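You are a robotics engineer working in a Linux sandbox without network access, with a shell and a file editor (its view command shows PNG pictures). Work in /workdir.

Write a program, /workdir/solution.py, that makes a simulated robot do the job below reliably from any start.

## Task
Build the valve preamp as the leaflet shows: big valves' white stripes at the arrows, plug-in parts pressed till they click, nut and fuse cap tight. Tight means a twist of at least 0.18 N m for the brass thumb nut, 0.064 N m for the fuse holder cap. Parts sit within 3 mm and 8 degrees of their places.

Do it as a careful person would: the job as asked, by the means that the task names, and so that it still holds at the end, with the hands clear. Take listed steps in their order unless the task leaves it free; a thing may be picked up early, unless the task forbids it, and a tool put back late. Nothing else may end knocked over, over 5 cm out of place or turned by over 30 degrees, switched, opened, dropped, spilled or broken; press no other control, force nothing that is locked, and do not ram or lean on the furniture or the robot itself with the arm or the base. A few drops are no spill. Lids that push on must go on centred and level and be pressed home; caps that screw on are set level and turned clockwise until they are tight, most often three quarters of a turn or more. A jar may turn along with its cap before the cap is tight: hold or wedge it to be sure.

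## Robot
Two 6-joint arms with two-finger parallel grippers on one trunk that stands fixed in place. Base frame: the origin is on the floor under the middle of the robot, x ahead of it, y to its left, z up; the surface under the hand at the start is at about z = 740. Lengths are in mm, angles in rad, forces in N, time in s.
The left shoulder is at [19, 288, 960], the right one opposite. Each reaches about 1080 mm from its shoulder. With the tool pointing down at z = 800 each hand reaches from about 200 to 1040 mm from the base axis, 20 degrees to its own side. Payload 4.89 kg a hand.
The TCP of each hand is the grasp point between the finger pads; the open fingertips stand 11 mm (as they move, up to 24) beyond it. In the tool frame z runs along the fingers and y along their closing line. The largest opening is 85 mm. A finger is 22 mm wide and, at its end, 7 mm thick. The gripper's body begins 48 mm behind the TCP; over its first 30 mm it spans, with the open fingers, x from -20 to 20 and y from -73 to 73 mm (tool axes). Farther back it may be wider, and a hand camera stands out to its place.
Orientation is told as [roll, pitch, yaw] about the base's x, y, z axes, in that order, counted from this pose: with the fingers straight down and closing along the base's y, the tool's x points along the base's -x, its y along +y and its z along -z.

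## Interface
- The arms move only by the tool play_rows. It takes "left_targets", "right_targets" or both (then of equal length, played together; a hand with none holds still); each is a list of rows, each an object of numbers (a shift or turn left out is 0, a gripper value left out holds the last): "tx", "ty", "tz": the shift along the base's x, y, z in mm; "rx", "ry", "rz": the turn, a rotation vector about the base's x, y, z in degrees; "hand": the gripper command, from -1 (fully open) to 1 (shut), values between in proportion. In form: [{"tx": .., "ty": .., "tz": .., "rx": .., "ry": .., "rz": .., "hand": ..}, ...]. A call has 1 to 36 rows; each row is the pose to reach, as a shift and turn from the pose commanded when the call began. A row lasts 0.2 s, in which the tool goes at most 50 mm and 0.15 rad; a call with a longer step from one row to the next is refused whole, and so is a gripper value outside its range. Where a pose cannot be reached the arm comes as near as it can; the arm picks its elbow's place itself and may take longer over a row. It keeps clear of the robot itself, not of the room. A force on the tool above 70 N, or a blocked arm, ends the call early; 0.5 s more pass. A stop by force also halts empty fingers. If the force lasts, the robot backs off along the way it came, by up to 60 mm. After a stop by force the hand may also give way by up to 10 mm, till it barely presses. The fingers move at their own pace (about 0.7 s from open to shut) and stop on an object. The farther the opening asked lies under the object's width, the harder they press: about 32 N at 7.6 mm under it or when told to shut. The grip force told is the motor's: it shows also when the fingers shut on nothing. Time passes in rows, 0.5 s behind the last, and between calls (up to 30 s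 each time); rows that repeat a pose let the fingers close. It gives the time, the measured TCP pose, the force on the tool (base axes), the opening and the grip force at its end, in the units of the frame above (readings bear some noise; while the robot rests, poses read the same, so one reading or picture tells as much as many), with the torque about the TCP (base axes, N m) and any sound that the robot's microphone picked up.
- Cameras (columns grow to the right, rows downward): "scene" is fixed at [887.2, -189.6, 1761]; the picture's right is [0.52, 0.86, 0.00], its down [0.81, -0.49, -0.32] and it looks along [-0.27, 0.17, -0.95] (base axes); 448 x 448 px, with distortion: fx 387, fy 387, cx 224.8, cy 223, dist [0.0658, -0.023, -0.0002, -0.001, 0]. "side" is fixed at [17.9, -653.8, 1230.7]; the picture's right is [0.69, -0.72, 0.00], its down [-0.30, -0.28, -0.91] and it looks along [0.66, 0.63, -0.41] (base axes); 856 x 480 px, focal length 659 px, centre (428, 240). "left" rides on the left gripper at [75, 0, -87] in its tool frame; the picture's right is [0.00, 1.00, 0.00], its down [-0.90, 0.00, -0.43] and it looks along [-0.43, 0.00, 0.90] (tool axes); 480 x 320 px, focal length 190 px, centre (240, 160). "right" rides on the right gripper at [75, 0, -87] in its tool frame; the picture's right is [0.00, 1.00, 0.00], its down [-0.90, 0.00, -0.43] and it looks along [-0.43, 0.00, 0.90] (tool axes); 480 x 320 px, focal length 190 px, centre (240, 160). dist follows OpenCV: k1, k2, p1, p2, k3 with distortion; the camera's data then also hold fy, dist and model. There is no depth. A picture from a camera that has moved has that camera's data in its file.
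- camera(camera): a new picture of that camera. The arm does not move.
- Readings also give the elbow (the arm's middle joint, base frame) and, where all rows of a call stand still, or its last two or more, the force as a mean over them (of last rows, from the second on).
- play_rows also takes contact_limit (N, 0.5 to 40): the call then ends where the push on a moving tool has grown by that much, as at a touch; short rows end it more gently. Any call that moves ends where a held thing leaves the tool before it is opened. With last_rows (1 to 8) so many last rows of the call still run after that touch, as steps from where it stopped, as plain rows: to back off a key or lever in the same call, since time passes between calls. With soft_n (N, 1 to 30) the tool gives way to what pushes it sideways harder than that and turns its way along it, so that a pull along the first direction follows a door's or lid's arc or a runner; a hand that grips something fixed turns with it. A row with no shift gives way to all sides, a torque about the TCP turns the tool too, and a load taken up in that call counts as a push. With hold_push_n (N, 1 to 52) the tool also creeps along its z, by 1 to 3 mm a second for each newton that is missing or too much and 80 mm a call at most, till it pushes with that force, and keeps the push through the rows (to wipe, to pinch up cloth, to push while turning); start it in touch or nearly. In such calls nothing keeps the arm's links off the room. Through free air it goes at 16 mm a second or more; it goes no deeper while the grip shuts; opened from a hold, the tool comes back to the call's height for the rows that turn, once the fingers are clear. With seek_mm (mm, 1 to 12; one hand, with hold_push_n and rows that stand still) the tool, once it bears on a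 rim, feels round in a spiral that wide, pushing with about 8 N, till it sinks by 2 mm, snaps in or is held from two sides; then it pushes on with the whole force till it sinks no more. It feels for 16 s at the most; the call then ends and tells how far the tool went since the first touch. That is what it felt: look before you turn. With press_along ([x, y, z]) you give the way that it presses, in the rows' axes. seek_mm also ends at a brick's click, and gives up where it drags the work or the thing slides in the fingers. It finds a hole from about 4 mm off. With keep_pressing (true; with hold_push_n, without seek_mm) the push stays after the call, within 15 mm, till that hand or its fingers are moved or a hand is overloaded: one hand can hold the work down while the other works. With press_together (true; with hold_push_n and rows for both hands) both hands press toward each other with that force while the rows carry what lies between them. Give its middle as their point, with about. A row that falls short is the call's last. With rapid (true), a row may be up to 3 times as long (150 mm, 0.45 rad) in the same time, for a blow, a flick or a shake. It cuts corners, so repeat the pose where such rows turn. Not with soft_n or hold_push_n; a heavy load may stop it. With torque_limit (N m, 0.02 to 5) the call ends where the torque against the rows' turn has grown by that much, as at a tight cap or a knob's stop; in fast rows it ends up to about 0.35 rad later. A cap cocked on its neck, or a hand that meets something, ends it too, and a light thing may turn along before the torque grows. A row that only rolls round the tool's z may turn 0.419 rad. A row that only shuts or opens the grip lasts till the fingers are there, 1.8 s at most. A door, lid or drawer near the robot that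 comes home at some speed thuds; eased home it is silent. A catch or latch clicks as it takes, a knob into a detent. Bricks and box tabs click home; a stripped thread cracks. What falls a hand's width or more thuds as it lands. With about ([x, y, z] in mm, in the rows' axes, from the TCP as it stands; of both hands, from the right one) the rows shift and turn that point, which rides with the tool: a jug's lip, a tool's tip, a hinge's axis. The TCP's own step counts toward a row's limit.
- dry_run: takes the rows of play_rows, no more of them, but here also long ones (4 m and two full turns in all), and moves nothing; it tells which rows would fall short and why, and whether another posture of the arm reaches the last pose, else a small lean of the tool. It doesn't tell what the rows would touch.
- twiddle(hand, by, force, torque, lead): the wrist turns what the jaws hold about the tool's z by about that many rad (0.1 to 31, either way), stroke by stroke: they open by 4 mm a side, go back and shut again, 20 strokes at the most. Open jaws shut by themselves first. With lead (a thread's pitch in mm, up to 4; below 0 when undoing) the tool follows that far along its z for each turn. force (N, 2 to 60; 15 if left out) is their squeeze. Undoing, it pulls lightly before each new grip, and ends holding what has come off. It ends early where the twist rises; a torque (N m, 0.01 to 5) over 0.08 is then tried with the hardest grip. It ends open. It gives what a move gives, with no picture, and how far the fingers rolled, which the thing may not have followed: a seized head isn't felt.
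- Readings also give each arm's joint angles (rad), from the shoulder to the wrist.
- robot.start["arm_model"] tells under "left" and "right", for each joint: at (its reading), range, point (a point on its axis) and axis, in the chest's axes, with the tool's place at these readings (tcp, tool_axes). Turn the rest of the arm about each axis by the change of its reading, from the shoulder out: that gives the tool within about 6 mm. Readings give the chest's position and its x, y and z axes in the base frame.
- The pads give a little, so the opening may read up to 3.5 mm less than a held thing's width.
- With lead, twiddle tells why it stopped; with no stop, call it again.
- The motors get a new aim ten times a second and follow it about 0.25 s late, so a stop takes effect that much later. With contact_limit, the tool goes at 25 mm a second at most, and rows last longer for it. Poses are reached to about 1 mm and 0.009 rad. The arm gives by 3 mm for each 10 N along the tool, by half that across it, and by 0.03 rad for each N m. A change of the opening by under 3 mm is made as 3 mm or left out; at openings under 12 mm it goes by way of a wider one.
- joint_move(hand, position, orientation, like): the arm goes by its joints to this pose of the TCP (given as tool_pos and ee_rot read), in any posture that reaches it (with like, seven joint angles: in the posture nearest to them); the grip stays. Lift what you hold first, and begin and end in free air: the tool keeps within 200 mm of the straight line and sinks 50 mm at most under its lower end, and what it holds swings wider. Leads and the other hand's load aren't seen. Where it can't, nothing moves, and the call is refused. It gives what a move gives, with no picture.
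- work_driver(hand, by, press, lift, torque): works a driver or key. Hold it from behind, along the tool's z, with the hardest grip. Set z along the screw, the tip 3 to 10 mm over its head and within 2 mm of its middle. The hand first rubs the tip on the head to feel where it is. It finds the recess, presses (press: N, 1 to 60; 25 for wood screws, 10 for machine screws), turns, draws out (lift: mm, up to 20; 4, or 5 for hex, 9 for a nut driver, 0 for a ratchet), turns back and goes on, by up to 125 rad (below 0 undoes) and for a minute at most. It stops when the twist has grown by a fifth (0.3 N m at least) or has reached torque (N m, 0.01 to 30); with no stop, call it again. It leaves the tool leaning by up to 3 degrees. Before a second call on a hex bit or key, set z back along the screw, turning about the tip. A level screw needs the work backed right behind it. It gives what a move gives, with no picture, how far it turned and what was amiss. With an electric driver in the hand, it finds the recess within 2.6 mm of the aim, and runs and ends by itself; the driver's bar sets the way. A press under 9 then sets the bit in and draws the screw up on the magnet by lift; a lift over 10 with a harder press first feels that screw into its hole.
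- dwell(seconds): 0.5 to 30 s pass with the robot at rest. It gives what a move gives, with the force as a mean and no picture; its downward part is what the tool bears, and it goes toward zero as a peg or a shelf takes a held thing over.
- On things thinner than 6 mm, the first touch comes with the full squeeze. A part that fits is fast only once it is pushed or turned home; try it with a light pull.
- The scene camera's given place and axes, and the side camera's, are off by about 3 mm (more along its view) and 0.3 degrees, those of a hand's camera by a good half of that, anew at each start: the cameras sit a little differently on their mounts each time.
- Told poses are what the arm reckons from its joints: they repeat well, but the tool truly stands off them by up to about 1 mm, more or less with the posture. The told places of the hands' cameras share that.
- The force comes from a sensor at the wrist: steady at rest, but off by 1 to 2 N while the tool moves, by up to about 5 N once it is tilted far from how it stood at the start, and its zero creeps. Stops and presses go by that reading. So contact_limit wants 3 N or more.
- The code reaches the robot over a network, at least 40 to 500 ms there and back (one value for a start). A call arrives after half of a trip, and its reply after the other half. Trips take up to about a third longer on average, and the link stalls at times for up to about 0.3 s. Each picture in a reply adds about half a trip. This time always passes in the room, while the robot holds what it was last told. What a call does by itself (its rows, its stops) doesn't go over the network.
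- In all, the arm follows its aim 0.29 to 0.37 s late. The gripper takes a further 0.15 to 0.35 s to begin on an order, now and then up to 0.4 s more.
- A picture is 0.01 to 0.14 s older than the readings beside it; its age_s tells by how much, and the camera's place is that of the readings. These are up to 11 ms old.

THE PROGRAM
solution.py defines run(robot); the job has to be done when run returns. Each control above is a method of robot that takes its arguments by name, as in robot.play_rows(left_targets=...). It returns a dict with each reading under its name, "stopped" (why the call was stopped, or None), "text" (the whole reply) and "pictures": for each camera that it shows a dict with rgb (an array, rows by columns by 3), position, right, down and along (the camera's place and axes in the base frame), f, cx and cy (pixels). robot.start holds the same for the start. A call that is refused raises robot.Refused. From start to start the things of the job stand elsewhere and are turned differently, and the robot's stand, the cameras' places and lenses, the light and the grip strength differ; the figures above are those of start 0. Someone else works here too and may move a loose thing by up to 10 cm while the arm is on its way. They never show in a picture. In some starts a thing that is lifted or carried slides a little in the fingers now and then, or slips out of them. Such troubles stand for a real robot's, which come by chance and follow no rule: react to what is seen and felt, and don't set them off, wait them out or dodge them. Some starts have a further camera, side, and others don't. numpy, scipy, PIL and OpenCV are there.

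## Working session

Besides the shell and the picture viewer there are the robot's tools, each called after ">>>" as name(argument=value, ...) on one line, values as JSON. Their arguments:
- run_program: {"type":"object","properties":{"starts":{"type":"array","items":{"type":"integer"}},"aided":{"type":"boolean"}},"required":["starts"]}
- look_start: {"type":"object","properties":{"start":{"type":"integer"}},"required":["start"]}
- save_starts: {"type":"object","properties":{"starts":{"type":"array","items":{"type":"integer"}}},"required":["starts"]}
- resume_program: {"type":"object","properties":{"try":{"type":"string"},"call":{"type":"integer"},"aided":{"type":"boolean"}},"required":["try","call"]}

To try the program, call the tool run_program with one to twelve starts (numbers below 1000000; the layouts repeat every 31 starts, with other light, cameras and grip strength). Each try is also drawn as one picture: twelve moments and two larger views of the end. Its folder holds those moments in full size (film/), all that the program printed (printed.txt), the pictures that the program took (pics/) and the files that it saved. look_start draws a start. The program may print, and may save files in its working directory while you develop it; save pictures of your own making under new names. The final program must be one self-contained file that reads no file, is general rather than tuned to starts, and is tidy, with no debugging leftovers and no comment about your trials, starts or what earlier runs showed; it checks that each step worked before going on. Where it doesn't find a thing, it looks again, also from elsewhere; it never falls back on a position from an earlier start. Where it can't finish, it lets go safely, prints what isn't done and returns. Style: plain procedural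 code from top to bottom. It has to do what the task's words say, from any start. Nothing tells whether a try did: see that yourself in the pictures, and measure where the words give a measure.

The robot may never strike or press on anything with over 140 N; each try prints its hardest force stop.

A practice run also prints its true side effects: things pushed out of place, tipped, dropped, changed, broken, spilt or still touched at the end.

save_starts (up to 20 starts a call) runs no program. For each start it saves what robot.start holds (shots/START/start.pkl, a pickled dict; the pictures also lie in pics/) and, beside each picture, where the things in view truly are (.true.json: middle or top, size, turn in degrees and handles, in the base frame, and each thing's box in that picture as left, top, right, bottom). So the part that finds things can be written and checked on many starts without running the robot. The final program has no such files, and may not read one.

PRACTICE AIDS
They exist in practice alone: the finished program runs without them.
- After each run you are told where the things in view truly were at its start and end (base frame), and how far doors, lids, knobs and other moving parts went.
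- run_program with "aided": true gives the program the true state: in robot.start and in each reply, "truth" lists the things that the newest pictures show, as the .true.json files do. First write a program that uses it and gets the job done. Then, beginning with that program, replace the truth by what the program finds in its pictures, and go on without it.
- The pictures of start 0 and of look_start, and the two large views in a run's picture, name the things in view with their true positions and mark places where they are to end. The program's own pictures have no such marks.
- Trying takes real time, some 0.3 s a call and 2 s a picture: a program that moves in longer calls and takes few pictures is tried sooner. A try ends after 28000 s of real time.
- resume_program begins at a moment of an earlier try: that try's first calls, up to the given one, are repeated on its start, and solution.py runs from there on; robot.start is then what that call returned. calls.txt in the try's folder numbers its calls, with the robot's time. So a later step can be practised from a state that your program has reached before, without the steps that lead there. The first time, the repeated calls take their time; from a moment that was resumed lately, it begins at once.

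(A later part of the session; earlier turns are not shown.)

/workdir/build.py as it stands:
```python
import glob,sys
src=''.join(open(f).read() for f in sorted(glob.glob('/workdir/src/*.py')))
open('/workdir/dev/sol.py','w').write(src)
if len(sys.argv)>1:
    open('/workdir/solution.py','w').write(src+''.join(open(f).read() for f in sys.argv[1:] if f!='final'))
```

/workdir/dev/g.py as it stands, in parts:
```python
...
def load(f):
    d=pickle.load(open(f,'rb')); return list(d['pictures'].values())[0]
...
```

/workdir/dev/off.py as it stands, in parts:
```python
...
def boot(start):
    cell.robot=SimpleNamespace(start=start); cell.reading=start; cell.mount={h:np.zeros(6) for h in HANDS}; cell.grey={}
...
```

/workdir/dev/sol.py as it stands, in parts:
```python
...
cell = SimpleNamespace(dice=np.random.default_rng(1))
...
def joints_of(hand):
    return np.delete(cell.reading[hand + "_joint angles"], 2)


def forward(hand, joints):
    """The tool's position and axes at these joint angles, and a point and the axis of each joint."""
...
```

View /workdir/tmp/z.png

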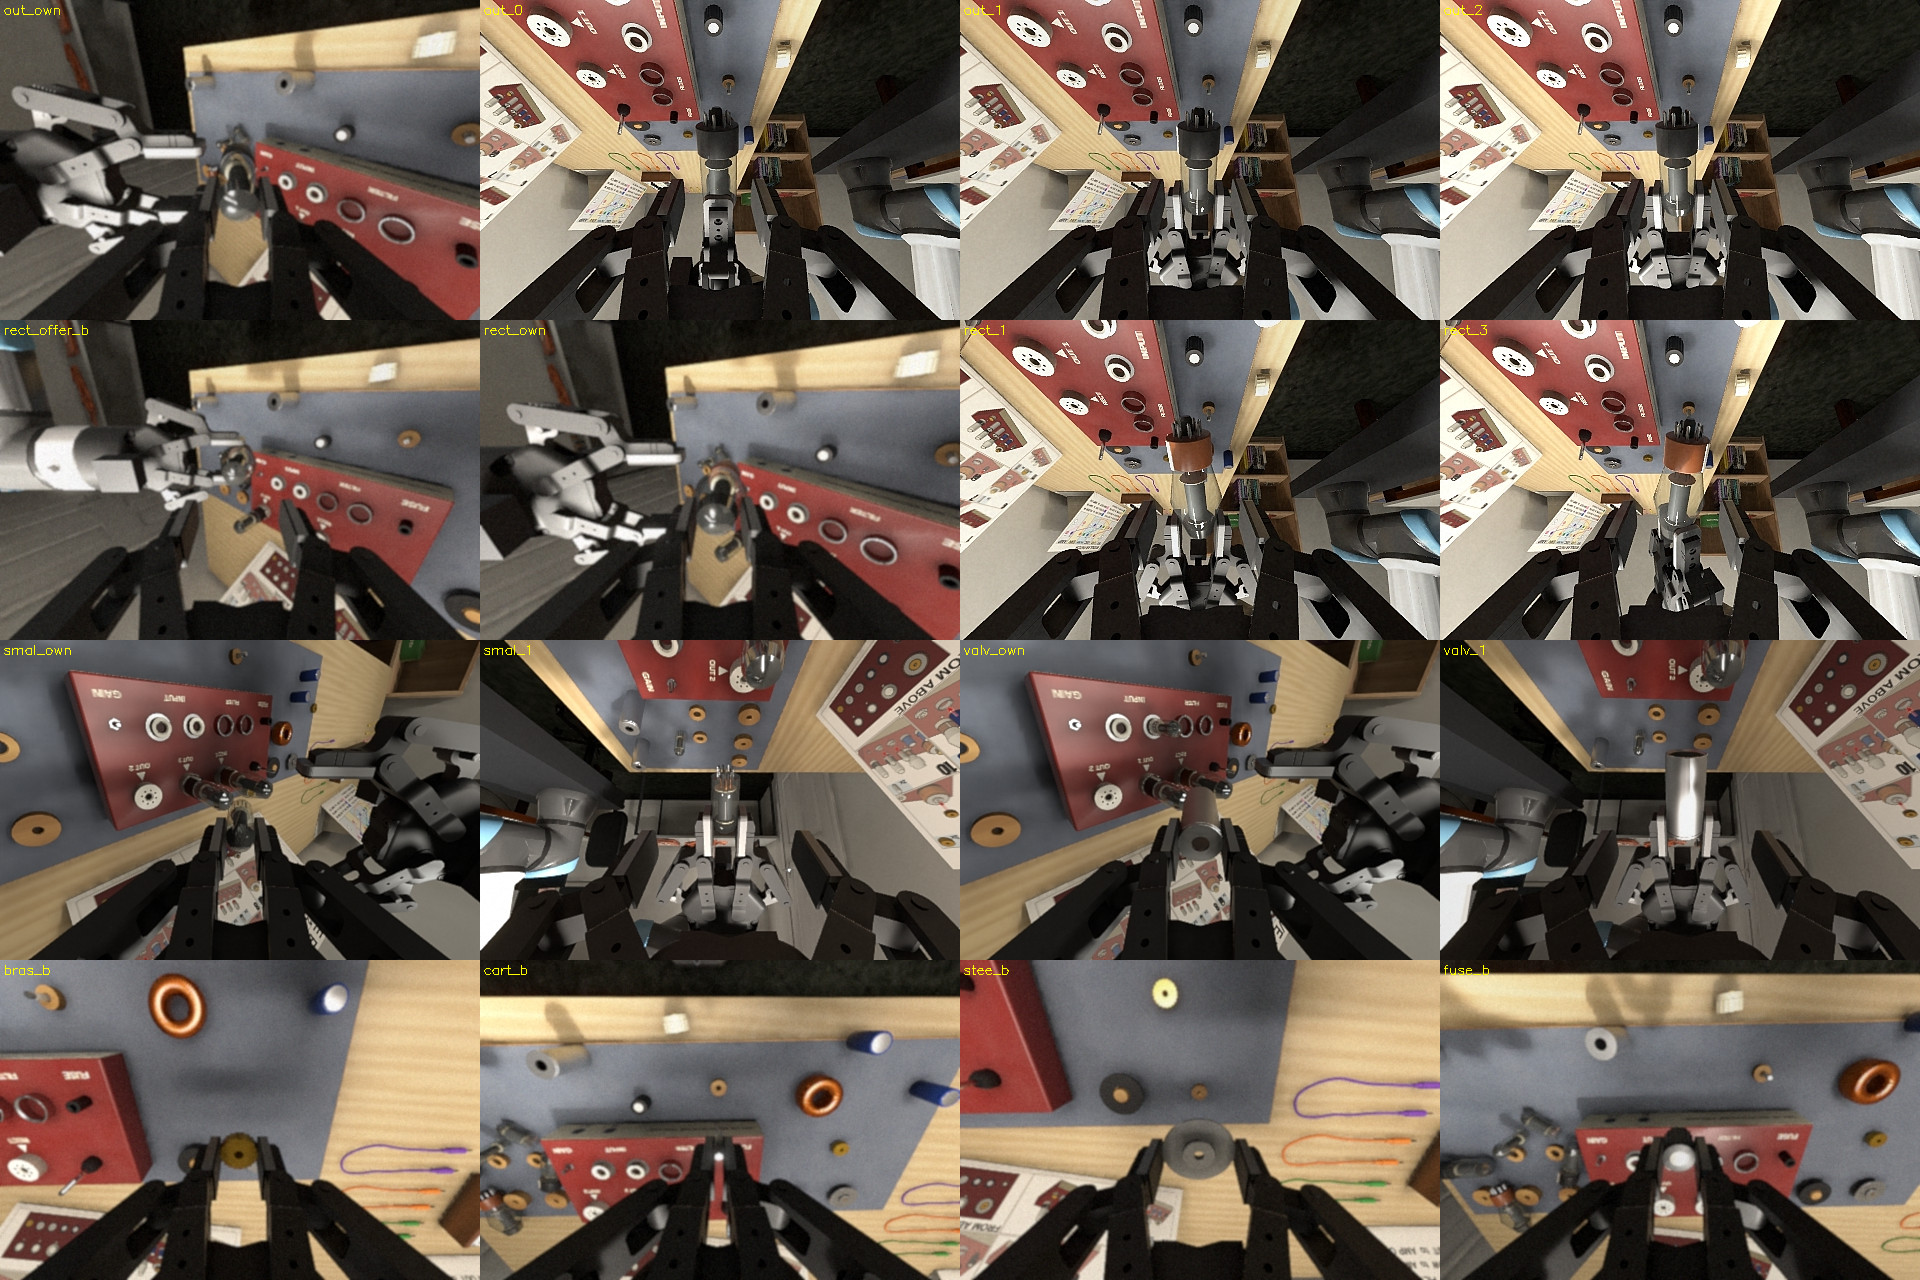

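```bash
cd /workdir
grep -v '^ *[lr] ' runs/009_start23/log.txt | cut -c1-230 | sed -n '8,60p' | grep -v 'TRUTH output' | head -40; echo; grep -n -i -A12 'cartridge\|at_fuse' runs/006_start0/log.txt | cut -c1-200 | head -50; python3 - <<'E'
import sys; sys.path.insert(0,'/workdir/dev')
from off import *
boot(pickle.load(open('/workdir/runs/010_start62/start.pkl','rb')))
p,R,P,A=forward('left',joints_of('left')); print(((P-p)@R).round(),(A@R).round(2)); print(cell.robot.start['arm_model']['left']['range']); print(list(cell.robot.start))
E
```

```text
calib right [ 5.190479e+02  9.587840e+01  7.945286e+02 -1.597900e+00 -2.019000e-01
 -1.534100e+00 -2.977300e+00  2.500000e-03  7.000000e-04  9.000000e-04] 0.763162476219014
8 go  t 15.8 stop None []
9 go  t 17.3 stop None []
10 grip0  t 19.5 stop None []
11 go  t 21.1 stop None ['heard: crash']
12 go  t 23.6 stop None []
13 cam at_rect12 t None stop None []
chassis [518.86   96.147 794.488  -1.598] 0.75
14 go  t 25.1 stop None []
15 go  t 26.0 stop None []
16 go  t 27.0 stop None []
17 go {'contact_limit': 4} t 28.6 stop stopped in row 1 (right hand): the force on the tool changed by as much as was asked; the commanded pose now lies on the row's line, as far along as the tool got []
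HEIGHT touch 4.7
18 go {'hold_push_n': 10} t 31.3 stop None []
HEIGHT press10 4.5
TRUTH rectifier valve [([565.0, 115.0, 851.0], -92.0, 1)]
19 go {'hold_push_n': 16} t 34.1 stop None []
HEIGHT press16 4.4
TRUTH rectifier valve [([566.0, 115.0, 851.0], -92.0, 0)]
20 go {'hold_push_n': 22} t 36.8 stop None ['heard: snap']
HEIGHT press22 3.8
TRUTH rectifier valve [([566.0, 115.0, 850.0], -92.0, 0)]
21 grip46  t 38.6 stop None []
22 go  t 40.0 stop None []
23 go  t 42.8 stop None []
24 go  t 44.4 stop None []
25 grip0  t 46.0 stop None []
26 go  t 47.5 stop None []
27 go  t 50.2 stop None []
28 go  t 54.5 stop None []
29 cam at_out128 t None stop None []
chassis [519.035  96.422 794.602  -1.597] 0.5
30 go  t 56.0 stop None []
31 go  t 56.9 stop None []
32 go  t 57.9 stop None []
33 go {'contact_limit': 4} t 59.2 stop stopped in row 1 (right hand): the force on the tool changed by as much as was asked; the commanded pose now lies on the row's line, as far along as the tool got []
HEIGHT touch 12.0
34 go  t 60.4 stop None []
35 go {'hold_push_n': 26} t 63.1 stop None []

[[ 592.  193.  100.]
 [ 606.   56.  100.]
 [ 472.  175. -307.]
 [  87.  136. -242.]
 [ 100.   10. -242.]
 [  -0.    0. -142.]] [[ 0.  -0.   1. ]
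 [-0.1  1.   0. ]
 [-0.1  1.   0. ]
 [ 0.1 -1.  -0. ]
 [-1.  -0.1 -0. ]
 [-0.   0.  -1. ]]
[[-2.96706, 2.96706], [-1.65806, 1.95477], [0.0, 0.0], [0.03491, 2.86234], [-1.15192, 4.76475], [-2.96706, 2.96706], [-3.05433, 3.05433]]
['stopped', 'text', 't', 'left_tool_pos', 'left_ee_rot', 'left_wrist_force', 'left_torque', 'left_gripper_width', 'left_gripper_force', 'left_joint angles', 'left_elbow', 'right_tool_pos', 'right_ee_rot', 'right_wrist_force', 'right_torque', 'right_gripper_width', 'right_gripper_force', 'right_joint angles', 'right_elbow', 'chest position', 'chest axes', 'truth', 'pictures', 'arm_model']
```

```bash
cd /workdir; grep -v '^ *[lr] ' runs/009_start23/log.txt | cut -c1-150 | sed -n '/^33 go/,$p' | grep -v '^[0-9]* go  t' | cut -c1-120| head -40; echo; grep -n 'HEIGHT\|TRUTH\|hold_push\|contact' runs/006_start0/log.txt | cut -c1-170 | head -50; grep -A3 'seek_mm' runs/008_start23/log.txt | cut -c1-330 | head -24
```

```text
33 go {'contact_limit': 4} t 59.2 stop stopped in row 1 (right hand): the force on the tool changed by as much as was as
HEIGHT touch 12.0
35 go {'hold_push_n': 26} t 63.1 stop None []
HEIGHT press26 3.0
TRUTH output valve [([564.0, 50.0, 843.0], -121.0, 0), ([-7734.0, 728.0, -59993.0], 174.0, 78)]
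38 go {'hold_push_n': 26} t 68.2 stop None []
HEIGHT press26 2.6
TRUTH output valve [([564.0, 51.0, 843.0], -114.0, 0), ([-7734.0, 728.0, -59993.0], 174.0, 78)]
41 go {'hold_push_n': 26} t 73.0 stop None []
HEIGHT press26 2.3
TRUTH output valve [([564.0, 51.0, 843.0], -111.0, 0), ([-7734.0, 728.0, -59993.0], 174.0, 78)]
44 go {'hold_push_n': 26} t 77.9 stop None []
HEIGHT press26 1.6
TRUTH output valve [([564.0, 51.0, 843.0], -111.0, 0), ([-7734.0, 728.0, -59993.0], 174.0, 78)]
47 go {'hold_push_n': 26} t 82.8 stop None []
HEIGHT press26 0.9
TRUTH output valve [([564.0, 51.0, 843.0], -111.0, 0), ([-7734.0, 728.0, -59993.0], 174.0, 78)]
50 go {'hold_push_n': 26} t 87.7 stop None []
HEIGHT press26 0.2
TRUTH output valve [([564.0, 51.0, 843.0], -111.0, 0), ([-7734.0, 728.0, -59993.0], 174.0, 78)]
53 go {'hold_push_n': 26} t 92.5 stop None []
HEIGHT press26 -0.1
TRUTH output valve [([564.0, 51.0, 843.0], -111.0, 0), ([-7734.0, 728.0, -59993.0], 174.0, 78)]
55 grip46  t 95.7 stop None []
TRUTH output valve [([564.0, 50.0, 843.0], -111.0, 0), ([-7734.0, 728.0, -59993.0], 174.0, 78)]

85:42 go {'contact_limit': 5} t 60.2 stop None ['stops so far: 1']
119:58 go {'contact_limit': 5} t 80.9 stop None ['hardest press of base, trunk or arm so far: 149 N', 'stops so far: 2']
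153:74 go {'contact_limit': 5} t 101.4 stop None ['hardest press of base, trunk or arm so far: 149 N', 'stops so far: 3']
187:90 go {'contact_limit': 5} t 120.6 stop None ['hardest press of base, trunk or arm so far: 149 N', 'stops so far: 4']
221:106 go {'contact_limit': 5} t 140.0 stop None ['hardest press of base, trunk or arm so far: 149 N', 'stops so far: 5']
255:122 go {'contact_limit': 5} t 159.8 stop None ['hardest press of base, trunk or arm so far: 149 N', 'stops so far: 6']
289:138 go {'contact_limit': 5} t 179.0 stop None ['hardest press of base, trunk or arm so far: 149 N', 'stops so far: 7']
27 go {'hold_push_n': 26, 'seek_mm': 4} t 63.3 stop None ['the right tool went since the first touch: [0.0, 0.6, 3.4]']
     r [565.1, 115.9, 904.6] [0.0, -0.007, -0.707] F [1.9, -2.2, 7.8] T [-0.07, 0.0, 0.0] w 30.8 42.1
HEIGHT rect 8.3
TRUTH rectifier valve [([565.0, 116.0, 851.0], -87.0, 1)]
--
50 go {'hold_push_n': 26, 'seek_mm': 4} t 120.0 stop None ['the right tool went since the first touch: [-0.5, 2.6, -1.0]']
     r [562.0, 52.4, 888.7] [0.019, 0.005, 3.004] F [2.1, -8.7, 8.7] T [-0.52, 0.01, 0.0] w 28.1 41.8
HEIGHT out1 6.7
TRUTH output valve [([563.0, 52.0, 844.0], -82.0, 2), ([-7735.0, 729.0, -60001.0], -24.0, 92)]
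--
74 go {'hold_push_n': 26, 'seek_mm': 4} t 169.1 stop stopped in row 5 (right hand): it sank and bears again, or is held from two sides; the commanded pose is now the measured one ['the right tool went since the first touch: [0.0, 1.9, -1.9]', 'heard: snap']
     r [484.0, 71.1, 857.0] [-0.047, 0.004, 0.009] F [2.1, -1.9, -0.1] T [0.25, 0.08, 0.08] w 20.7 41.6
HEIGHT in1 4.8
TRUTH small input valve [([484.0, 70.0, 827.0], 110.0, 2), ([455.0, -173.0, 777.0], -82.0, 0)]
--
98 go {'hold_push_n': 26, 'seek_mm': 3} t 210.4 stop stopped in row 5 (right hand): it sank and bears again, or is held from two sides; the commanded pose is now the measured one ['the right tool went since the first touch: [1.2, 0.8, -8.0]', 'heard: snap']
     r [485.0, 69.5, 864.3] [-0.002, -0.007, -0.002] F [0.9, -0.4, 0.7] T [0.01, 0.12, -0.06] w 28.4 41.8
HEIGHT in1 2.4
TRUTH valve shield [([485.0, 69.0, 828.0], -17.0, 0), ([367.0, -205.0, 780.0], 51.0, 0)]
```

```bash
cd /workdir; grep -h -A2 'twiddle' runs/006_start0/log.txt runs/008_start31/log.txt runs/007_start0/log.txt | cut -c1-420 | head -20; grep -h -B1 -A3 'torque_limit' runs/009_start6/log.txt | cut -c1-210 | tail -32
```

```text
55 twiddle t 124.7 stop None ['fingers rolled: 3.002', 'strokes: 3']
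     l [705.2, 91.1, 861.2] [-0.003, -0.003, -1.243] F [0.0, 0.2, -0.9] T [-0.03, 0.01, 0.0] w 12.8 0.0
HEIGHT nut 39.9
--
53 twiddle t 104.9 stop None ['fingers rolled: 7.994', 'strokes: 4']
     l [705.4, 90.7, 875.8] [0.002, -0.005, -1.714] F [-0.8, -0.6, -0.4] T [0.09, -0.13, -0.03] w 39.5 0.1
HEIGHT nut 53.0
54 twiddle t 145.1 stop None ['fingers rolled: 7.994', 'strokes: 4']
     l [705.7, 90.9, 874.5] [-0.012, 0.0, -0.291] F [-0.5, 0.1, -0.1] T [0.0, -0.08, -0.03] w 38.4 0.1
HEIGHT nut 51.7
55 twiddle t 176.0 stop None ['fingers rolled: 7.994', 'strokes: 4']
     l [705.7, 90.7, 873.8] [-0.007, -0.014, -2.005] F [-0.7, -0.2, -0.4] T [0.02, -0.12, -0.03] w 38.4 0.0
HEIGHT nut 51.0
56 twiddle t 226.1 stop it turns too hard, or the strokes slip, at about 0.03 N m ['fingers rolled: 4.922', 'strokes: 4', 'stopped: it turns too hard, or the strokes slip, at about 0.03 N m']
     l [706.5, 91.7, 876.0] [-0.024, 0.017, -0.12] F [-0.5, -0.4, 0.0] T [0.06, -0.08, 0.0] w 36.9 0.0
HEIGHT nut 53.2
--
83 twiddle t 286.7 stop None ['fingers rolled: 7.994', 'strokes: 4']
     l [622.3, 109.5, 850.8] [0.005, 0.0, -1.715] F [-0.3, -0.4, 0.0] T [0.07, -0.06, -0.01] w 32.7 0.2
HEIGHT cap 20.0
85 dwell t 161.2 stop None []
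     l [504.0, 105.1, 864.3] [0.003, 0.014, 0.487] F [0.6, 0.0, 1.6] T [0.0, 0.08, -0.12] w 23.9 36.2
--
TRUTH brass thumb nut [([505.0, 106.0, 843.0], 96.0, 0)]
86  {'torque_limit': 0.08} t 162.2 stop stopped in row 2 (left hand): the torque grew by the amount asked; the commanded pose is now the measured one []
     l [504.0, 105.1, 864.3] [0.004, 0.014, 0.476] F [0.2, 0.4, 1.3] T [-0.06, 0.05, -0.13] w 23.9 35.5
87 dwell t 163.3 stop None []
     l [504.0, 105.1, 864.3] [0.004, 0.014, 0.482] F [0.2, 0.2, 1.2] T [-0.05, 0.06, -0.09] w 23.9 35.5
--
TRUTH brass thumb nut [([505.0, 106.0, 843.0], 96.0, 0)]
88  {'torque_limit': 0.1} t 164.2 stop stopped in row 2 (left hand): the torque grew by the amount asked; the commanded pose is now the measured one []
     l [504.1, 105.2, 864.3] [0.003, 0.014, 0.475] F [0.4, 0.1, 0.7] T [0.01, 0.02, -0.08] w 23.9 35.6
89 dwell t 165.3 stop None []
     l [504.1, 105.1, 864.3] [0.003, 0.014, 0.476] F [0.5, 0.1, 0.9] T [0.05, 0.04, -0.05] w 23.9 35.5
--
TRUTH brass thumb nut [([505.0, 106.0, 843.0], 96.0, 0)]
90  {'torque_limit': 0.15} t 166.3 stop stopped in row 2 (left hand): the torque grew by the amount asked; the commanded pose is now the measured one []
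     l [504.0, 105.1, 864.3] [0.004, 0.014, 0.471] F [-0.4, 0.4, 0.3] T [-0.07, -0.05, -0.07] w 23.9 35.7
91 dwell t 167.4 stop None []
     l [504.1, 105.1, 864.3] [0.003, 0.014, 0.474] F [-0.7, 0.4, 0.2] T [-0.08, -0.05, -0.04] w 23.9 36.0
--
TRUTH brass thumb nut [([505.0, 106.0, 843.0], 96.0, 0)]
92  {'torque_limit': 0.2} t 168.4 stop stopped in row 2 (left hand): the torque grew by the amount asked; the commanded pose is now the measured one []
     l [504.1, 105.2, 864.3] [0.003, 0.014, 0.468] F [-0.4, 0.2, 0.9] T [-0.02, -0.09, -0.04] w 24.3 35.4
93 dwell t 169.5 stop None []
     l [504.1, 105.2, 864.3] [0.003, 0.014, 0.469] F [-0.6, 0.0, 0.7] T [0.01, -0.1, -0.01] w 23.9 35.4
--
TRUTH brass thumb nut [([505.0, 106.0, 843.0], 96.0, 0)]
94  {'torque_limit': 0.3} t 170.5 stop stopped in row 3 (left hand): the torque grew by the amount asked; the commanded pose is now the measured one []
     l [504.1, 105.2, 864.3] [0.002, 0.014, 0.461] F [0.5, 0.8, 0.7] T [-0.12, 0.06, 0.0] w 24.3 35.9
95 dwell t 171.6 stop None []
     l [504.1, 105.2, 864.3] [0.002, 0.014, 0.463] F [0.3, 0.4, 0.8] T [-0.06, 0.05, 0.01] w 24.3 36.0
```

```bash
cd /workdir; grep -h -A3 'twiddle' runs/007_start0/log.txt | cut -c1-330 | tail -22; grep -n twiddle dev/x4.py | cut -c1-250; grep -h -A1 "torque_limit" runs/009_start6/log.txt | cut -c1-150 | sed -n '16,28p'; grep -h HEIGHT runs/009_start6/log.txt | tr '\n' ' '; tail -5 runs/009_start9/log.txt | cut -c1-250
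```

```text
HEIGHT nut 53.0
54 twiddle t 145.1 stop None ['fingers rolled: 7.994', 'strokes: 4']
     l [705.7, 90.9, 874.5] [-0.012, 0.0, -0.291] F [-0.5, 0.1, -0.1] T [0.0, -0.08, -0.03] w 38.4 0.1
HEIGHT nut 51.7
55 twiddle t 176.0 stop None ['fingers rolled: 7.994', 'strokes: 4']
     l [705.7, 90.7, 873.8] [-0.007, -0.014, -2.005] F [-0.7, -0.2, -0.4] T [0.02, -0.12, -0.03] w 38.4 0.0
HEIGHT nut 51.0
56 twiddle t 226.1 stop it turns too hard, or the strokes slip, at about 0.03 N m ['fingers rolled: 4.922', 'strokes: 4', 'stopped: it turns too hard, or the strokes slip, at about 0.03 N m']
     l [706.5, 91.7, 876.0] [-0.024, 0.017, -0.12] F [-0.5, -0.4, 0.0] T [0.06, -0.08, 0.0] w 36.9 0.0
HEIGHT nut 53.2
57 grip40  t 227.7 stop None []
--
83 twiddle t 286.7 stop None ['fingers rolled: 7.994', 'strokes: 4']
     l [622.3, 109.5, 850.8] [0.005, 0.0, -1.715] F [-0.3, -0.4, 0.0] T [0.07, -0.06, -0.01] w 32.7 0.2
HEIGHT cap 20.0
84 twiddle t 326.3 stop None ['fingers rolled: 7.994', 'strokes: 4']
     l [622.0, 109.5, 849.5] [0.01, -0.015, -0.284] F [-0.7, 0.3, -0.7] T [-0.04, -0.13, -0.03] w 32.7 0.1
HEIGHT cap 18.7
85 twiddle t 353.6 stop the twist at the wrist rose to the torque asked for ['fingers rolled: 4.782', 'strokes: 4', 'stopped: the twist at the wrist rose to the torque asked for']
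     l [622.2, 109.6, 848.8] [0.018, 0.002, -1.759] F [-0.9, 0.2, -0.4] T [-0.01, -0.15, -0.02] w 33.4 0.2
HEIGHT cap 18.0
86 grip37  t 355.2 stop None []
10:        r=note(robot.twiddle(hand=h,by=8,force=15,torque=.23,lead=1.),'twiddle',[h]); height(h,d,'nut'); sync(h)
18:        r=note(robot.twiddle(hand=h,by=8,force=15,torque=.082,lead=1.),'twiddle',[h]); height(h,d,'cap'); sync(h)
71  {'hold_push_n': 3, 'torque_limit': 0.1} t 129.5 stop None []
     l [504.1, 105.5, 867.9] [-0.002, 0.0, -2.949] F [-6.5, 1.0, 4.3] T [-0.07, 0.08, 0.03] w 23.9 36.0
--
75  {'hold_push_n': 3, 'torque_limit': 0.1} t 139.7 stop None []
     l [505.4, 105.7, 866.4] [-0.002, 0.005, -2.948] F [-0.1, 3.7, 0.5] T [-0.12, -0.01, 0.02] w 25.6 35.7
--
79  {'hold_push_n': 3, 'torque_limit': 0.1} t 150.2 stop None []
     l [504.1, 105.3, 865.1] [0.0, -0.004, -2.955] F [-5.7, 0.0, 2.0] T [0.08, 0.23, 0.03] w 23.9 36.4
--
83  {'hold_push_n': 3, 'torque_limit': 0.1} t 159.1 stop stopped in row 6 (left hand): the torque grew by the amount asked; the commanded pose is now 
     l [504.0, 105.2, 864.3] [0.003, 0.014, 0.494] F [0.9, -0.4, 1.2] T [0.07, 0.09, -0.22] w 23.9 36.2
--
84  {'torque_limit': 0.08} t 160.1 stop stopped in row 2 (left hand): the torque grew by the amount asked; the commanded pose is now the measured one 
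HEIGHT rubber transformer pad 11.1 HEIGHT ring transformer 3.3 HEIGHT steel clamp disc 55.1 HEIGHT nut 50.6 HEIGHT stroke 53.2 HEIGHT stroke 51.4 HEIGHT stroke 49.9 HEIGHT stroke 48.3 HEIGHT stroke 47.2 HEIGHT stroke 46.3 HEIGHT stroke 44.8 HEIGHT stroke 43.5 HEIGHT stroke 42.7 HEIGHT tight 42.7 HEIGHT tight 42.7 HEIGHT tight 42.7 HEIGHT tight 42.7 HEIGHT tight 42.7 HEIGHT tight 42.7 TRUTH fuse holder cap [([346.0, -30.0, 761.0], 136.0, 0)]
41 grip40  t 96.4 stop None []
     l [474.7, 60.2, 839.8] [0.006, -0.005, -2.939] F [0.3, 0.1, -0.9] T [-0.03, 0.04, -0.01] w 40.1 0.0
42 go  t 97.7 stop None []
     l [474.4, 60.4, 919.0] [0.006, -0.003, -2.939] F [-0.1, 0.6, -1.4] T [-0.09, -0.01, -0.01] w 40.1 0.1
```

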